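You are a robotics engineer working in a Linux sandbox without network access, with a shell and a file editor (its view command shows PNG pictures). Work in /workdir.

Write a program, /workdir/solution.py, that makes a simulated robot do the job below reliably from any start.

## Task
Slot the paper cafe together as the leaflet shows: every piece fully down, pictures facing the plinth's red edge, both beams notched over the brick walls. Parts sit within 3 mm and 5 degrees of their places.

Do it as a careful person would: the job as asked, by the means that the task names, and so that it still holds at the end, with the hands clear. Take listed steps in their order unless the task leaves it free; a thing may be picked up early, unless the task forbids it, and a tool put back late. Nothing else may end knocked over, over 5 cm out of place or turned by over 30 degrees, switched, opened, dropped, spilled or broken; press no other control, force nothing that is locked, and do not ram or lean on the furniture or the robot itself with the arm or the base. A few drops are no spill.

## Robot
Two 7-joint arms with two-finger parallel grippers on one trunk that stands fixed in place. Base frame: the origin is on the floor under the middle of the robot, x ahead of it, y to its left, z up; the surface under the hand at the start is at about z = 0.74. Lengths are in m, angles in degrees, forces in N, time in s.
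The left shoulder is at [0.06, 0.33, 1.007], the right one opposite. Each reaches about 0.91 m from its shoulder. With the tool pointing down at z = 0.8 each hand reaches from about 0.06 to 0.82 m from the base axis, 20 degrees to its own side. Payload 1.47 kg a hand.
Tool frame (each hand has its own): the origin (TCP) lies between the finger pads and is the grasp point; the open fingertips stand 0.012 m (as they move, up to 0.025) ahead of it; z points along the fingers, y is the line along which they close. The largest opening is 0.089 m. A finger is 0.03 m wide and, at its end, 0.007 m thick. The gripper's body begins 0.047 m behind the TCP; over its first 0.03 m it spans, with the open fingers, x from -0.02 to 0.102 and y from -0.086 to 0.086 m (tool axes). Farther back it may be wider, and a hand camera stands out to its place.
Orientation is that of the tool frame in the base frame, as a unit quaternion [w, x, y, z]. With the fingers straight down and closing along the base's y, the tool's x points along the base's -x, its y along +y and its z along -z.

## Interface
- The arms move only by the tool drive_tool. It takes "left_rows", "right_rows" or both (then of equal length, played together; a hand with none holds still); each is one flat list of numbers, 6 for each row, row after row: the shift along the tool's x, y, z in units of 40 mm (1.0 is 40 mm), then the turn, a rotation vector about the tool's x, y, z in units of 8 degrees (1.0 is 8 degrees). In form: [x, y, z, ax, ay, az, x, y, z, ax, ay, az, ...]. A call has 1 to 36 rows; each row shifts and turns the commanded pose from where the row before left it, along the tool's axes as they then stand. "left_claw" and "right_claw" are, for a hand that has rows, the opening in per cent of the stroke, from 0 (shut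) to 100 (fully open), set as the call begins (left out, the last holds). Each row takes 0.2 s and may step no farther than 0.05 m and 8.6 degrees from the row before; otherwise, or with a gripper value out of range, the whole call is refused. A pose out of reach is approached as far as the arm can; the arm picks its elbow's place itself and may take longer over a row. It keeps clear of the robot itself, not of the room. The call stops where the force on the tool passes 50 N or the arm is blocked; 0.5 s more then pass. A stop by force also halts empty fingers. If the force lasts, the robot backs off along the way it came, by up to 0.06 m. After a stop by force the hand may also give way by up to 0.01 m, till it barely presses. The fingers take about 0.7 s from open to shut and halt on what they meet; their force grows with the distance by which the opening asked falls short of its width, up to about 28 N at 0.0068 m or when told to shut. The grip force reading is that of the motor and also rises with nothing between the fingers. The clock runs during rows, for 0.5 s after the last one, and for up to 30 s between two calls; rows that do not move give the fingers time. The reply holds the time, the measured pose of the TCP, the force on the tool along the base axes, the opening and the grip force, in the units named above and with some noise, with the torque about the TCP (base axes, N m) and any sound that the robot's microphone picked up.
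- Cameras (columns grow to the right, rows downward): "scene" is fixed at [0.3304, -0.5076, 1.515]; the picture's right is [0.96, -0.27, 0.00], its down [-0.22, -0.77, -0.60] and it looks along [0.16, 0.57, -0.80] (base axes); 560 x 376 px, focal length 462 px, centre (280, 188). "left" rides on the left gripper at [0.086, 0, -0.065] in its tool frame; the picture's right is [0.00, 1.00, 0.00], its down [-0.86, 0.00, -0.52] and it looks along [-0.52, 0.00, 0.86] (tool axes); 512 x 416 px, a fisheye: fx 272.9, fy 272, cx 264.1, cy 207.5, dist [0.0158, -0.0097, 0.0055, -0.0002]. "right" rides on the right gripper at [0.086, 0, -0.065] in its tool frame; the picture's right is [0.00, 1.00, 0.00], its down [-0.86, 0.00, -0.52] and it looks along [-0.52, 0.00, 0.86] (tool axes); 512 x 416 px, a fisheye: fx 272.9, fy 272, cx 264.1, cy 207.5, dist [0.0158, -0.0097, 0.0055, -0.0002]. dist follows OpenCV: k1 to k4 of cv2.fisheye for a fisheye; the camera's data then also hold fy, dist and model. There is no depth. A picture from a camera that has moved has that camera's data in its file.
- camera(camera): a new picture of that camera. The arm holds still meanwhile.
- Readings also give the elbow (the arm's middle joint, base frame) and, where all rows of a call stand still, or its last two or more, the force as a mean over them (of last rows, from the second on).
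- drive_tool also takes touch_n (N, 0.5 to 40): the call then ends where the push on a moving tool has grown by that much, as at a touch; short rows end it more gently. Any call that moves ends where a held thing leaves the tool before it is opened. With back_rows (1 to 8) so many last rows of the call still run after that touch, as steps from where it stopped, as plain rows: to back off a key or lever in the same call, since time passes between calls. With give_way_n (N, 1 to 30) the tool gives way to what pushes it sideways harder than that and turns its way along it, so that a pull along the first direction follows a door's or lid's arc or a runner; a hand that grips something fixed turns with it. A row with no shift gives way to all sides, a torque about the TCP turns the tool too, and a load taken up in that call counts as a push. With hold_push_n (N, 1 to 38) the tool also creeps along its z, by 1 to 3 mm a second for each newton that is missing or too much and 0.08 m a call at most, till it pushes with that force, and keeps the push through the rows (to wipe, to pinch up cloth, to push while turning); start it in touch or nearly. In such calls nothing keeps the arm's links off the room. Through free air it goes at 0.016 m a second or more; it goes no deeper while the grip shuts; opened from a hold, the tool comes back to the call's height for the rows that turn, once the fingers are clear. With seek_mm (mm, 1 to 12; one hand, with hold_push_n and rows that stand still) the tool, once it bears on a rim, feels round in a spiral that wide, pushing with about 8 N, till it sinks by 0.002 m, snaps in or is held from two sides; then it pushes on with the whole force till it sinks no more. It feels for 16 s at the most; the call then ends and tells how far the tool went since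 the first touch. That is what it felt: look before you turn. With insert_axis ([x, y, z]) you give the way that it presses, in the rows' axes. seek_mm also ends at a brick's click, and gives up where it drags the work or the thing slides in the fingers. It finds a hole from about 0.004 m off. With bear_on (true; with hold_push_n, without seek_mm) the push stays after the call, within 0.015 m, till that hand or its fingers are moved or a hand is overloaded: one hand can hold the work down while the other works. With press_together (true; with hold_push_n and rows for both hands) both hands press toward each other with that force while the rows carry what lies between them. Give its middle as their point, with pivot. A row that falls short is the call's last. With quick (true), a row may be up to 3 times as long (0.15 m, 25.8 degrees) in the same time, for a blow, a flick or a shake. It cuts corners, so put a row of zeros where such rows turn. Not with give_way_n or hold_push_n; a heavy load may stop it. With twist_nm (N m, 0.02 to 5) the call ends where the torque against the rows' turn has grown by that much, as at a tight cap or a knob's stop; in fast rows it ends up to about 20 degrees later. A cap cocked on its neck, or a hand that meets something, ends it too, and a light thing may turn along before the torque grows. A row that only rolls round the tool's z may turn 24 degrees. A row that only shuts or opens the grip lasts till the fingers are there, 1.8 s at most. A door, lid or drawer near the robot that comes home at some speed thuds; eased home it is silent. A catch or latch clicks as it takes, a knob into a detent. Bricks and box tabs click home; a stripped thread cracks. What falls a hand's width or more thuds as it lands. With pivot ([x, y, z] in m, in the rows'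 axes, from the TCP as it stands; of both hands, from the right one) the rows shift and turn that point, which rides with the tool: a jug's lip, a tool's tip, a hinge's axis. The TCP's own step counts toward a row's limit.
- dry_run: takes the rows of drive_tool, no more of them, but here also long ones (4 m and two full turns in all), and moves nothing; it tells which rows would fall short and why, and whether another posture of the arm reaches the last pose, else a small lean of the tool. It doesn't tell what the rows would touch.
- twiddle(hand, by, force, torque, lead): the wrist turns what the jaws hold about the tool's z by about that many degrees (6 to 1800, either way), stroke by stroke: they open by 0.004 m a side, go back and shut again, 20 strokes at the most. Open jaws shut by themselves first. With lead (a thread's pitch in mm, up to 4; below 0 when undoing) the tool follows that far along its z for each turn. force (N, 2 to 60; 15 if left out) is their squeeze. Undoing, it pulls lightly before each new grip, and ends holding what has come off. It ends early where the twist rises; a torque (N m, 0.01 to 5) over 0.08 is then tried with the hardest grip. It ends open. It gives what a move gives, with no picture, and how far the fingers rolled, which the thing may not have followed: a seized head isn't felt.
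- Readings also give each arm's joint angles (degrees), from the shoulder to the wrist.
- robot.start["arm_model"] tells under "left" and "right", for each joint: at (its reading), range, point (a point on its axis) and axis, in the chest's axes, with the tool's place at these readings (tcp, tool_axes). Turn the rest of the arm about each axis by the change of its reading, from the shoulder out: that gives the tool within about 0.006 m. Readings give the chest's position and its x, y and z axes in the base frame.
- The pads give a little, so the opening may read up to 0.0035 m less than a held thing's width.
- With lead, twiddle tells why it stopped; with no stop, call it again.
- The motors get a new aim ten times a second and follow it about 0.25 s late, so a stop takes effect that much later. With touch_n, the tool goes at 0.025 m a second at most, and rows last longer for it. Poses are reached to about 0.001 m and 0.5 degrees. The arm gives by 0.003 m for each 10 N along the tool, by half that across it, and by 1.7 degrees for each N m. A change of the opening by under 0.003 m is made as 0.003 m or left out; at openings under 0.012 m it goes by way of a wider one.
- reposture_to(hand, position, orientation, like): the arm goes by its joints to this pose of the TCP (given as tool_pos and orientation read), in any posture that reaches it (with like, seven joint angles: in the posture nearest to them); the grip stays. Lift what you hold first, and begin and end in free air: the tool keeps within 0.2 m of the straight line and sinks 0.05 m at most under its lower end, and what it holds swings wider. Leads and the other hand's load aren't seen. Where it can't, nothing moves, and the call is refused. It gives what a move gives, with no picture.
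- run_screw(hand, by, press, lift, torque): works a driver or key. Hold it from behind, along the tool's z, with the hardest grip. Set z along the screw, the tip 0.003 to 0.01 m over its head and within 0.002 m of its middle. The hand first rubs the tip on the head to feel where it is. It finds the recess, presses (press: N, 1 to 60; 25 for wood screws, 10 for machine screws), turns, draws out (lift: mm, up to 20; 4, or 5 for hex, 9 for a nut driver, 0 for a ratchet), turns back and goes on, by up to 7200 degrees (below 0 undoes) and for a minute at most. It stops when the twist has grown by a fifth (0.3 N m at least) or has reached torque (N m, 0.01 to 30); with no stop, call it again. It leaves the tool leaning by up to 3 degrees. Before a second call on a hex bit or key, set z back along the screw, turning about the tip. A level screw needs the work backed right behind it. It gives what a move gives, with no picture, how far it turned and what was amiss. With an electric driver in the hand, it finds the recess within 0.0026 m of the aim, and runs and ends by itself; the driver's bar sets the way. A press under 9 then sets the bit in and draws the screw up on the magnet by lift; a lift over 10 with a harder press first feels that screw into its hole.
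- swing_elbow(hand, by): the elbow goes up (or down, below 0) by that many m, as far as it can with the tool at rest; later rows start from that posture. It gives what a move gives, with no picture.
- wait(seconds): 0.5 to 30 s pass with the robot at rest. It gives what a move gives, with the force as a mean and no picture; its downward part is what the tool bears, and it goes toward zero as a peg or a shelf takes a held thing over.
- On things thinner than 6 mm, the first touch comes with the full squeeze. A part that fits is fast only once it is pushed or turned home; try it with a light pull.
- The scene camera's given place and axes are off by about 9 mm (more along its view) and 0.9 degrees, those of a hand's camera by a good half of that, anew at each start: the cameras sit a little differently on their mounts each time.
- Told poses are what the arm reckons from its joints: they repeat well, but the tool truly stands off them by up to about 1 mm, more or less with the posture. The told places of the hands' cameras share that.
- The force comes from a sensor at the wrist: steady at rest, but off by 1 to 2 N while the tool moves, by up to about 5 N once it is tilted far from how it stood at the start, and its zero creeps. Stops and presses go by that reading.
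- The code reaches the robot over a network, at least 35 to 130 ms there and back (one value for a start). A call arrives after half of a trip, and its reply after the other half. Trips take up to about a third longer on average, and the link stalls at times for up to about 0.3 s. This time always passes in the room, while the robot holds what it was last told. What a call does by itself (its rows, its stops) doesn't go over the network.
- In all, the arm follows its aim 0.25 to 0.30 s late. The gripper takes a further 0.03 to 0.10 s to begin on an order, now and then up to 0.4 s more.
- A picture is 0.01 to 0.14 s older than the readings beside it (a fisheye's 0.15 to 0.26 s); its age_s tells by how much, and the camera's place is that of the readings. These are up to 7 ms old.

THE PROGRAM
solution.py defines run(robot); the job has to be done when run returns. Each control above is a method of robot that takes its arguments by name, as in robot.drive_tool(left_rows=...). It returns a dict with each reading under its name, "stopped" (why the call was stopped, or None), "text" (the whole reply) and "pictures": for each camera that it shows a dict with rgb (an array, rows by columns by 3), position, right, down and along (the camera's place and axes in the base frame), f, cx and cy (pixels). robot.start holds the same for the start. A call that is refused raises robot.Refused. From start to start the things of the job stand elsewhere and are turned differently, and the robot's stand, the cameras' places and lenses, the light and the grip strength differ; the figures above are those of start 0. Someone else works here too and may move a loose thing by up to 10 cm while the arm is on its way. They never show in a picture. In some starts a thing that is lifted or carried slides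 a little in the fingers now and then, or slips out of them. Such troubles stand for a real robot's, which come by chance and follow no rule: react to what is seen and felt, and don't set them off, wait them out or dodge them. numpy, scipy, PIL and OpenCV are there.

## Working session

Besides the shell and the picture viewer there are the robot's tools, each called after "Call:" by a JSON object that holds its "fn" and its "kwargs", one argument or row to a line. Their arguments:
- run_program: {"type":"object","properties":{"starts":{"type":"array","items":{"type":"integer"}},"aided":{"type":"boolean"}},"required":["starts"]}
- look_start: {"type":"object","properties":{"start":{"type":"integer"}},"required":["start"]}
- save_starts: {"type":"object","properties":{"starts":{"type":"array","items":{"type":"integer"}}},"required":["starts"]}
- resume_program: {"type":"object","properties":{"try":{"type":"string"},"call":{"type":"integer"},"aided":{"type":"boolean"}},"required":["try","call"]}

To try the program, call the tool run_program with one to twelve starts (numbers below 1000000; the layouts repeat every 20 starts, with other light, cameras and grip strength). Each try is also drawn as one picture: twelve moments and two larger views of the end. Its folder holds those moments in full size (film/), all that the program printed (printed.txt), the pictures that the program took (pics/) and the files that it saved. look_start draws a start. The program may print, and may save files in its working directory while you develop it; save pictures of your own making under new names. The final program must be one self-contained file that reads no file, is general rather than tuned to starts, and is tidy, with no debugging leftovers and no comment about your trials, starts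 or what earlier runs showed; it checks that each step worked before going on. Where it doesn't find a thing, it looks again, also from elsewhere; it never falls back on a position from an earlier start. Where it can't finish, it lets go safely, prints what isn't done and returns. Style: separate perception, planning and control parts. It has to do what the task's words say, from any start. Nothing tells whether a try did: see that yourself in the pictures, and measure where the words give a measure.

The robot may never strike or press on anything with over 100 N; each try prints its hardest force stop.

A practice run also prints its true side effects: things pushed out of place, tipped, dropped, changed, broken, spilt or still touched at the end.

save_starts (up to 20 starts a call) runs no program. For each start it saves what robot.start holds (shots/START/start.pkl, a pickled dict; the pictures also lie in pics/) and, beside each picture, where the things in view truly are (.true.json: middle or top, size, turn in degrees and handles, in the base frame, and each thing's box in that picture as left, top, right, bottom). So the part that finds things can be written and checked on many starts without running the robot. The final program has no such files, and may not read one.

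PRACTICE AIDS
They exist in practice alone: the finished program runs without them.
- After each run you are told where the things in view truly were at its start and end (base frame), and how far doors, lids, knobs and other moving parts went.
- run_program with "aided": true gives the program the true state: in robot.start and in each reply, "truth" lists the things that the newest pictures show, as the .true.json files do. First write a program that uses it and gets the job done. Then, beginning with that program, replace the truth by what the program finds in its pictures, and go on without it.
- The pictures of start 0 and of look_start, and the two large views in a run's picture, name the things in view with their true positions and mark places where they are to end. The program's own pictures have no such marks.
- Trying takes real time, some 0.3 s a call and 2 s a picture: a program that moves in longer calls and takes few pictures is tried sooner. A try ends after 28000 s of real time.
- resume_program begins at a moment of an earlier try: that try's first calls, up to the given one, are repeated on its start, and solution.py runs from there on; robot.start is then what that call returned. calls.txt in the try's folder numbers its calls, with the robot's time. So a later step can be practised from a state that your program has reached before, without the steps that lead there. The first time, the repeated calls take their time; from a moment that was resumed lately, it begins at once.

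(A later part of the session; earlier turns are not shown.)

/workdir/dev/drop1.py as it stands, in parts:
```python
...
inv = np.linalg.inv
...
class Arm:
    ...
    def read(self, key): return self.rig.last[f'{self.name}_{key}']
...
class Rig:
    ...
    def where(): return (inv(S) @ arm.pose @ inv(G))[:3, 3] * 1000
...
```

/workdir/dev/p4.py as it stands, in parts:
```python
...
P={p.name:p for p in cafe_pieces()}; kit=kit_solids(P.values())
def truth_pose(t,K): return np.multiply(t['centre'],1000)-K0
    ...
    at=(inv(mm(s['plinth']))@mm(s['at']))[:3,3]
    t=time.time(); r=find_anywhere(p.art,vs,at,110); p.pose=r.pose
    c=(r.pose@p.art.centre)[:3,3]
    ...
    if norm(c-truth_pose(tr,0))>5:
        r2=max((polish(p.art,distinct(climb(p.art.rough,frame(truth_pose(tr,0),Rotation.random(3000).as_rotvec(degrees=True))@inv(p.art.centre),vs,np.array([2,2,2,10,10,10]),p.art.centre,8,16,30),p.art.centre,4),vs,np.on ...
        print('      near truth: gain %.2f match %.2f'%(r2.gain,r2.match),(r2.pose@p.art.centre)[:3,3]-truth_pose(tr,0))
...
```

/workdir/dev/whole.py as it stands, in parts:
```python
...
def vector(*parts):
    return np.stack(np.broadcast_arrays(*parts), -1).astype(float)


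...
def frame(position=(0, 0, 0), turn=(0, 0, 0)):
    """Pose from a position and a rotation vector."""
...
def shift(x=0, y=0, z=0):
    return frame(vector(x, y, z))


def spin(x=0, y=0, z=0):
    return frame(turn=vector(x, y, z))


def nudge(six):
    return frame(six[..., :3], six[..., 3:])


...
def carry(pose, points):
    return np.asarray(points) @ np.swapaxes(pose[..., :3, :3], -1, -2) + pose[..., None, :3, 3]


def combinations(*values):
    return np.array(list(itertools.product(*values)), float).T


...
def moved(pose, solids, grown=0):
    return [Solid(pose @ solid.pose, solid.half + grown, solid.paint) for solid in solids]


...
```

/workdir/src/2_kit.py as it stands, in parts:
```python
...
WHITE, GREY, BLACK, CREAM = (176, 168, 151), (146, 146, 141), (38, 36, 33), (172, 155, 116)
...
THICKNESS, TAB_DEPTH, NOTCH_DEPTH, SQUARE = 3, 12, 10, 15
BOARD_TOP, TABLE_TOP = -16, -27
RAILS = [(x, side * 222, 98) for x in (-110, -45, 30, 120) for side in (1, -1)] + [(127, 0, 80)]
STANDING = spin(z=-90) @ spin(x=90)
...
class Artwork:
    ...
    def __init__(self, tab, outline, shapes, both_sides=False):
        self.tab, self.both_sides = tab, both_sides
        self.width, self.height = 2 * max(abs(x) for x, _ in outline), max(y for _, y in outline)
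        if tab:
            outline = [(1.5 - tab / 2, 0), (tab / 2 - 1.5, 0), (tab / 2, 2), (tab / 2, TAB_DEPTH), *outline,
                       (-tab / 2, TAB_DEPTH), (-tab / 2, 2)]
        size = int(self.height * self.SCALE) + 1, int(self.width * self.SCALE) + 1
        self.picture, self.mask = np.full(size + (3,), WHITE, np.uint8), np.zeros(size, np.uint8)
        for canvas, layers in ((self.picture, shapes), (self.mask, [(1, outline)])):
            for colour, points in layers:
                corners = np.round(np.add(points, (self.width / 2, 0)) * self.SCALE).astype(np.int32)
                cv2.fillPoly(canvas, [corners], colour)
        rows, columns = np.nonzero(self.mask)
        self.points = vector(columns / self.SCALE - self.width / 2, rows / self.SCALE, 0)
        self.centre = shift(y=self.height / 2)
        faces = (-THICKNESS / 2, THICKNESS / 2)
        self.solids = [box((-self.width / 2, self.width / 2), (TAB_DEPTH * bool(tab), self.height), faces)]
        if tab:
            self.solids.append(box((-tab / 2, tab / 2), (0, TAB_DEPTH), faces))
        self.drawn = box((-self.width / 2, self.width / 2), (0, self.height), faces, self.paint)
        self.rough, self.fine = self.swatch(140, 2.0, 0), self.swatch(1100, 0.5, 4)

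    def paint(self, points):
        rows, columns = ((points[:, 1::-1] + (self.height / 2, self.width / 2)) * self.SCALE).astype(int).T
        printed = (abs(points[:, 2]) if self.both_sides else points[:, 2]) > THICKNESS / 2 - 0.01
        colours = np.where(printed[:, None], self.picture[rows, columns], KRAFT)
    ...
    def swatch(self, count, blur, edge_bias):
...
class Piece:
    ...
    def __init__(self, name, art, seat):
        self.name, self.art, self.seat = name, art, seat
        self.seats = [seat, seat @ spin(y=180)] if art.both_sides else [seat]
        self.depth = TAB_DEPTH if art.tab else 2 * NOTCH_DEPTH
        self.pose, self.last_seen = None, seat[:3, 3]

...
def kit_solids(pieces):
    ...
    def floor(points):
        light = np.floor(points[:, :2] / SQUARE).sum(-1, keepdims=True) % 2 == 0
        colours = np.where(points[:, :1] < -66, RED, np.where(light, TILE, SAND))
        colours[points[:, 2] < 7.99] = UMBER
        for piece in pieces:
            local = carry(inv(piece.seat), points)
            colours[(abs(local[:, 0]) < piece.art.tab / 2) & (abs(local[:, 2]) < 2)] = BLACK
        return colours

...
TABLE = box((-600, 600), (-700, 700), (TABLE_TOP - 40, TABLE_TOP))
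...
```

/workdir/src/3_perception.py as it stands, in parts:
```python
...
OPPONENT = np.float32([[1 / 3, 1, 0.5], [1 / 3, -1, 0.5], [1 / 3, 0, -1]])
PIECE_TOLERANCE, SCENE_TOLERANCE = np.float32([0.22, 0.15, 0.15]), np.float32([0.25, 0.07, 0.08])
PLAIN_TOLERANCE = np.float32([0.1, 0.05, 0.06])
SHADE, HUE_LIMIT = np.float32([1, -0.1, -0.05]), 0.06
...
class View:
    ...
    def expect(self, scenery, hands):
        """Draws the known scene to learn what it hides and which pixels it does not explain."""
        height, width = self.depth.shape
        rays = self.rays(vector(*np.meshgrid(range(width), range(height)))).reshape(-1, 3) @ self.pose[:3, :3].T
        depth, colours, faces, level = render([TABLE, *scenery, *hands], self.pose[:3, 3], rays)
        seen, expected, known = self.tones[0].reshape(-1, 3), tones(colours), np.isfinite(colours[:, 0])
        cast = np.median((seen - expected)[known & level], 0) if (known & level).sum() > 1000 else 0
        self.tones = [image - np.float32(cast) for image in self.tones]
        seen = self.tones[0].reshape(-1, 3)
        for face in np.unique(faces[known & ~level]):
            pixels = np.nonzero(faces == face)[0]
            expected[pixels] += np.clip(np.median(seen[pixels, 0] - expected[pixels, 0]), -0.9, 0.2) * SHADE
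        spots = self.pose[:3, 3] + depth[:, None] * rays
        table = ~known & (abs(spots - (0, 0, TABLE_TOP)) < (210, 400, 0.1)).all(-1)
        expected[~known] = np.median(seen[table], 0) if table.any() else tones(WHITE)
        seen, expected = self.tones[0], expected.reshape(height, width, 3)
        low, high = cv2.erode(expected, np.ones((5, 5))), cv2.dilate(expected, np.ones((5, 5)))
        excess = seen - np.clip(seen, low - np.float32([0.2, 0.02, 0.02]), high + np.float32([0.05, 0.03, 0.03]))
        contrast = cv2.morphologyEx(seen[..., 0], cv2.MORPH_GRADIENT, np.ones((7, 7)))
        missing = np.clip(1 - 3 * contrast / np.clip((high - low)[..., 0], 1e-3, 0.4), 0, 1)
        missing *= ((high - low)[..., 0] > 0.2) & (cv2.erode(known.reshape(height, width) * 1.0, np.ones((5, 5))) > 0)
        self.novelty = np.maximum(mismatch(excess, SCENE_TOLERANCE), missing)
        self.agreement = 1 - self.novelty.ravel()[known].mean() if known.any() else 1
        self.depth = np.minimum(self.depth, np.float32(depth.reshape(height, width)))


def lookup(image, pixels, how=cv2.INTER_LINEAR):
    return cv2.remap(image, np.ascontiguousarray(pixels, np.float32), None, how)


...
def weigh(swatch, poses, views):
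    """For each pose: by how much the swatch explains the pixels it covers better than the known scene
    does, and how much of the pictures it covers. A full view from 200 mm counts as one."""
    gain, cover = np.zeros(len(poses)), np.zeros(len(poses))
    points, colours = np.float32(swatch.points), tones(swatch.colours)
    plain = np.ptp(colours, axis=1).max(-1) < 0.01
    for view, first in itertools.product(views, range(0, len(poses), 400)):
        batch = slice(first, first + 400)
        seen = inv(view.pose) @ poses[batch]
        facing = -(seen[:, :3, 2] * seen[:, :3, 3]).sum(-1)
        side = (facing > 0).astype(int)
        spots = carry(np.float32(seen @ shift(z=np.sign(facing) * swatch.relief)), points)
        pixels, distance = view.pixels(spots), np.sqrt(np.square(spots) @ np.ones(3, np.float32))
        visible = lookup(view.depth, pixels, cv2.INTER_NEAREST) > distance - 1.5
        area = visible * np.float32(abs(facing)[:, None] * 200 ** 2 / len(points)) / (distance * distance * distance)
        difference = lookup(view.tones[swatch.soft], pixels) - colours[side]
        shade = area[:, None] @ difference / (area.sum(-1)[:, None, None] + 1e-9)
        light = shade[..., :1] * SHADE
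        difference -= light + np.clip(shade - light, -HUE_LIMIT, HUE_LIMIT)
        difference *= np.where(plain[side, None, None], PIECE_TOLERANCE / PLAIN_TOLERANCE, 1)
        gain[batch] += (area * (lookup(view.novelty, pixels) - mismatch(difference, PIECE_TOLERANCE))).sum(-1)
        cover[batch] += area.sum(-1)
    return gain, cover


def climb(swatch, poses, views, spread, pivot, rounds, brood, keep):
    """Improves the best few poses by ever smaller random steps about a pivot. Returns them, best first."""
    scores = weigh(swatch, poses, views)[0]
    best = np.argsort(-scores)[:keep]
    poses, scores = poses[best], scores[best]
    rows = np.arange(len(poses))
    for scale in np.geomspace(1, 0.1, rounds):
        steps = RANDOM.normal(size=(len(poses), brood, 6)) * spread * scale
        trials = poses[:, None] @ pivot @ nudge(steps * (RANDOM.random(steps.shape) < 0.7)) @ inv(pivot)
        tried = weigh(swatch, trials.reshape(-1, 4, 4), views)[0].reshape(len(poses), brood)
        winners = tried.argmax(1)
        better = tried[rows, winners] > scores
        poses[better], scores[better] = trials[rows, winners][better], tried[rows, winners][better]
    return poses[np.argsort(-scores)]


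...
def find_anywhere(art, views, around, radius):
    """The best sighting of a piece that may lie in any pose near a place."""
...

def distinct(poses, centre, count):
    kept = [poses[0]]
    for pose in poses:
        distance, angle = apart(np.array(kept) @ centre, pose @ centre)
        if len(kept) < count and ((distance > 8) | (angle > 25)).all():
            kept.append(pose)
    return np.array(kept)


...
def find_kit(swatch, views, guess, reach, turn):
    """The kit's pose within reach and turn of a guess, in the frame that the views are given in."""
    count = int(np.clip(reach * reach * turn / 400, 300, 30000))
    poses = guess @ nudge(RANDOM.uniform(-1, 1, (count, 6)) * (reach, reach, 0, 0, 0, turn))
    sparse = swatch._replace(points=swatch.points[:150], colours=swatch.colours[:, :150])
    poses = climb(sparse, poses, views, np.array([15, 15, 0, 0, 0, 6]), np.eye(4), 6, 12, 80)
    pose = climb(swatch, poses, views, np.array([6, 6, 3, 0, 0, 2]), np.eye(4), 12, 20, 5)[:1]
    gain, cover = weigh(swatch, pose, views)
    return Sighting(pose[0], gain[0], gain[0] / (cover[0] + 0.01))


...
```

```bash
cd /workdir; python3 - <<'E'
s=open('src/3_perception.py').read()
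s=s.replace("PIECE_TOLERANCE, SCENE_TOLERANCE = np.float32([0.22, 0.15, 0.15]), np.float32([0.25, 0.07, 0.08])\nPLAIN_TOLERANCE = np.float32([0.1, 0.05, 0.06])","PIECE_TOLERANCE, SCENE_TOLERANCE = np.float32([0.24, 0.14, 0.14]), np.float32([0.25, 0.07, 0.08])")
s=s.replace("        difference *= np.where(plain[side, None, None], PIECE_TOLERANCE / PLAIN_TOLERANCE, 1)\n","").replace("    plain = np.ptp(colours, axis=1).max(-1) < 0.01\n","")
s=s.replace("        side = (facing > 0).astype(int)\n","").replace("colours[side]","colours[(facing > 0).astype(int)]")
s=s.replace("        self.depth = np.minimum(self.depth, np.float32(depth.reshape(height, width)))\n","        self.depth = np.minimum(self.depth, np.float32(depth.reshape(height, width)))\n        self.familiar = (known | table).reshape(height, width)\n")
a=s.index('def climb('); b=s.index('def distinct(')
s=s[:a]+'''def climb(score, poses, spread, pivot, rounds, brood, keep):
    """Improves the best few poses by ever smaller random steps about a pivot. Returns them, best first."""
    scores = score(poses)
    best = np.argsort(-scores)[:keep]
    poses, scores = poses[best], scores[best]
    rows = np.arange(len(poses))
    for scale in np.geomspace(1, 0.1, rounds):
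        steps = RANDOM.normal(size=(len(poses), brood, 6)) * spread * scale
        trials = poses[:, None] @ pivot @ nudge(steps * (RANDOM.random(steps.shape) < 0.7)) @ inv(pivot)
        tried = score(trials.reshape(-1, 4, 4)).reshape(len(poses), brood)
        winners = tried.argmax(1)
        better = tried[rows, winners] > scores
        poses[better], scores[better] = trials[rows, winners][better], tried[rows, winners][better]
    return poses[np.argsort(-scores)]


def distance_to(solids, points):
    """Distance of points from the nearest solid, negative inside it."""
    nearest = np.full(points.shape[:-1], 50, np.float32)
    for solid in solids:
        beyond = abs(carry(np.float32(inv(solid.pose)), points)) - np.float32(solid.half)
        nearest = np.minimum(nearest, np.maximum(np.maximum(beyond[..., 0], beyond[..., 1]), beyond[..., 2]))
    return nearest


Sighting = namedtuple('Sighting', 'pose gain match')


class Finder:
    """Finds one cutout in some views. Given supports, it has to rest on them, or in a slot, without sinking in."""

    def __init__(self, art, views, supports=(), slots=()):
        self.art, self.views, self.supports, self.slots = art, views, supports, slots

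    def implausibility(self, poses):
        if not self.supports:
            return 0
        points = carry(np.float32(poses), np.float32(self.art.rim))
        distance = distance_to(self.supports, points)
        distance[distance_to(self.slots, points) < 1] = THICKNESS / 2
        sunk, afloat = np.clip(1.2 - distance, 0, 3).mean(-1), np.clip(distance.min(-1) - 2.5, 0, 20)
        return len(self.views) * (0.15 * sunk + 0.008 * afloat)

    def rough(self, poses):
        return weigh(self.art.rough, poses, self.views)[0] - self.implausibility(poses)

    def fine(self, poses):
        return weigh(self.art.fine, poses, self.views)[0] - self.implausibility(poses)

    def polish(self, poses, freedom, pivot):
        """The best of some roughly right poses, fitted closely along the free axes."""
        spread = np.array([1, 1, 1, 2, 2, 1.5]) * (np.asarray(freedom) > 0)
        pose = climb(self.fine, climb(self.fine, poses, 1.5 * spread, pivot, 8, 16, 4), 0.7 * spread, pivot, 12, 30, 1)
        gain = self.fine(pose)[0]
        return Sighting(pose[0], gain, gain / (weigh(self.art.fine, pose, self.views)[1][0] + 0.03))

    def near(self, guess, doubt, pivot):
        """Doubt tells how far the guess may be off along and about each axis of the pivot."""
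        poses = guess @ pivot @ nudge(RANDOM.uniform(-1, 1, (600, 6)) * doubt) @ inv(pivot)
        poses = climb(self.rough, poses, np.minimum(np.divide(doubt, 2), 4), pivot, 6, 16, 12)
        return self.polish(np.array([guess, *poses]), doubt, pivot)

    def in_rails(self):
        places = np.array([shift(x, y + along, BOARD_TOP) @ STANDING for x, y, half in RAILS
                           for along in np.arange(-half, half, 3)])
        freedom = np.array([2, 0, 0, 2, 0, 0])
        poses = climb(self.rough, np.concatenate([places, places @ spin(y=180)]), freedom, np.eye(4), 4, 10, 24)
        return self.polish(poses, freedom, np.eye(4))

    def anywhere(self, around, radius):
        """The piece may lie in any pose within the radius of a place."""
        centre, size = self.art.centre, max(self.art.width, self.art.height)
        middles = self.likely_spots(around, radius, size, 9000)
        poses = frame(middles, Rotation.random(len(middles), RANDOM).as_rotvec(degrees=True))
        heading, flip, *slope = RANDOM.uniform((0, 0, -12, -12), (360, 2, 12, 12), (len(middles) // 3, 4)).T
        poses[::3] = frame(middles[::3], vector(*slope, 0)) @ spin(z=heading) @ spin(y=180 * np.floor(flip))
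        poses[1::3] = frame(middles[1::3], vector(*slope, 0)) @ spin(z=heading) @ STANDING
        spread = np.array([size / 10 + 3, size / 10 + 3, 4, 12, 12, 12])
        poses = climb(self.rough, poses @ inv(centre), spread, centre, 8, 8, 240)
        poses = distinct(climb(self.rough, poses, spread / 2, centre, 8, 16, 60), centre, 6)
        flip, roll = combinations((0, 180), range(0, 360, 90))
        poses = (poses[:, None] @ centre @ spin(y=flip) @ spin(z=roll) @ inv(centre)).reshape(-1, 4, 4)
        poses = distinct(climb(self.rough, poses, spread * 0.6, centre, 14, 16, 48), centre, 6)
        return max((self.polish(pose[None], np.ones(6), centre) for pose in poses), key=lambda found: found.gain)

    def likely_spots(self, around, radius, size, count):
        """Random spots, most of them where every view shows something unexplained."""
        steps = np.arange(-radius, radius, 4.0)
        x, y, z = np.meshgrid(around[0] + steps, around[1] + steps, np.arange(TABLE_TOP, 115, 4.0), indexing='ij')
        spots = vector(x, y, z).reshape(len(steps), -1, 3)
        votes = np.zeros(spots.shape[:2])
        for view in self.views:
            seen = carry(inv(view.pose), spots)
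            pixels = view.pixels(seen)
            visible = lookup(view.depth, pixels, cv2.INTER_NEAREST) > norm(seen, axis=-1)
            votes += visible * (lookup(cv2.GaussianBlur(view.novelty, (0, 0), size / 12), pixels) - 0.1)
        odds = np.maximum(votes.ravel(), 1e-3) ** 4
        return spots.reshape(-1, 3)[RANDOM.choice(len(odds), count, p=odds / odds.sum())]


'''+s[b:]
s=s.replace("climb(sparse, poses, views, np.array","climb(lambda tried: weigh(sparse, tried, views)[0], poses, np.array").replace("climb(swatch, poses, views, np.array","climb(lambda tried: weigh(swatch, tried, views)[0], poses, np.array")
s=s.replace("/ (distance * distance * distance)","/ distance / np.maximum(distance, 150) ** 2")
open('src/3_perception.py','w').write(s)
s=open('src/2_kit.py').read()
s=s.replace("        self.rough, self.fine = self.swatch(140, 2.0, 0), self.swatch(1100, 0.5, 4)\n","""        self.rough, self.fine = self.swatch(140, 2.0, 0), self.swatch(1100, 0.5, 4)
        contour = cv2.findContours(self.mask, cv2.RETR_EXTERNAL, cv2.CHAIN_APPROX_NONE)[0][0][:, 0] / self.SCALE
        contour = contour[::len(contour) // 40]
        self.rim = np.r_[vector(contour[:, 0] - self.width / 2, contour[:, 1], 0), self.rough.points[::8]]
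""")
s=s.replace("        self.pose, self.last_seen","        self.slot = moved(seat, [box((-art.tab / 2, art.tab / 2), (0, TAB_DEPTH + 2), (-2, 2))])[0]\n        self.pose, self.last_seen")
s=s.replace("""        for piece in pieces:
            local = carry(inv(piece.seat), points)
            colours[(abs(local[:, 0]) < piece.art.tab / 2) & (abs(local[:, 2]) < 2)] = BLACK
""","""        colours[distance_to([piece.slot for piece in pieces], points * (1, 1, 0)) < 0] = BLACK
""")
open('src/2_kit.py','w').write(s)
s=open('dev/p4.py').read()
s=s.replace("t=time.time(); r=find_anywhere(p.art,vs,at,110)","""for v in vs: v.depth*=v.familiar
    F=Finder(p.art,vs,[TABLE,*kit,*[x for q in P.values() if q.pose is not None for x in moved(q.pose,q.art.solids,-.5)]],[q.slot for q in P.values() if q.art.tab])
    t=time.time(); r=F.anywhere(at,110)""")
s=s.replace("polish(p.art,distinct(climb(p.art.rough,frame(truth_pose(tr,0),Rotation.random(3000).as_rotvec(degrees=True))@inv(p.art.centre),vs,np.array([2,2,2,10,10,10]),p.art.centre,8,16,30),p.art.centre,4),vs,np.ones(6),p.art.centre)","F.polish(distinct(climb(F.rough,frame(truth_pose(tr,0),Rotation.random(3000).as_rotvec(degrees=True))@inv(p.art.centre),np.array([2,2,2,10,10,10]),p.art.centre,8,16,30),p.art.centre,4),np.ones(6),p.art.centre)")
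open('dev/p4.py','w').write(s)
E
python3 dev/p4.py 012_start14 012_start9
```

```text
012_start14 dresser gain 1.50 match 0.62 err [0.17 0.16 0.36] tilt 90 90 agree [0.89 0.87 0.83 0.85] 3.8s
012_start14 plant gain 1.31 match 0.54 err [ 0.25 -0.02  0.62] tilt 77 78 agree [0.92 0.93 0.91 0.91] 3.9s
012_start14 brickR gain 0.97 match 0.43 err [0.08 0.74 0.36] tilt 90 90 agree [0.82 0.76 0.76 0.76] 4.4s
012_start14 striped gain 0.61 match 0.28 err [ 0.04  0.19 -0.15] tilt 113 113 agree [0.84 0.8  0.78 0.81] 4.4s
012_start14 bunting gain 0.46 match 0.21 err [-0.26  0.69 -0.14] tilt 40 40 agree [0.86 0.85 0.85 0.84] 4.6s
012_start14 awning gain 1.24 match 0.64 err [ 1.32 -0.16 -0.52] tilt 119 121 agree [0.82 0.72 0.73 0.79] 4.7s
012_start9 espresso gain 0.55 match 0.25 err [ 0.45 -0.35  0.75] tilt 109 111 agree [0.93 0.92 0.86 0.88] 4.7s
012_start9 dresser gain 1.05 match 0.46 err [0.42 0.03 1.28] tilt 90 90 agree [0.91 0.9  0.86 0.87] 4.1s
012_start9 counter gain 0.28 match 0.22 err [-0.22  0.15 -0.72] tilt 17 18 agree [0.91 0.94 0.9  0.9 ] 3.7s
012_start9 table gain 0.44 match 0.38 err [-0.12 -0.55  1.48] tilt 0 5 agree [0.9  0.92 0.87 0.92] 3.9s
012_start9 redchair gain 0.10 match 0.07 err [ -1.14 -45.27  -9.5 ] tilt 7 82 agree [0.9  0.9  0.89 0.89] 4.3s
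      near truth: gain -0.01 match -0.02 [ -1.01 -19.57  12.03]
012_start9 flowers gain 1.09 match 0.65 err [ 1.63 -0.25  0.88] tilt 124 125 agree [0.9  0.88 0.86 0.89] 4.1s
012_start9 chalkboard gain 0.47 match 0.34 err [-0.68 -0.14  1.45] tilt 1 1 agree [0.89 0.9  0.88 0.87] 3.6s
012_start9 striped gain 0.59 match 0.25 err [ 5.08 -4.25  3.09] tilt 78 78 agree [0.71 0.73 0.75 0.67] 4.4s
      near truth: gain 0.66 match 0.29 [-2.66 -0.97  1.76]
012_start9 bunting gain 0.21 match 0.25 err [131.85 110.43  11.23] tilt 0 113 agree [0.8  0.68 0.68 0.81] 4.5s
      near truth: gain 0.00 match 0.06 [ 0.95 -4.65  5.92]
012_start9 awning gain 1.60 match 0.74 err [ 0.57 -0.08 -0.47] tilt 89 93 agree [0.7  0.66 0.63 0.67] 4.5s
```

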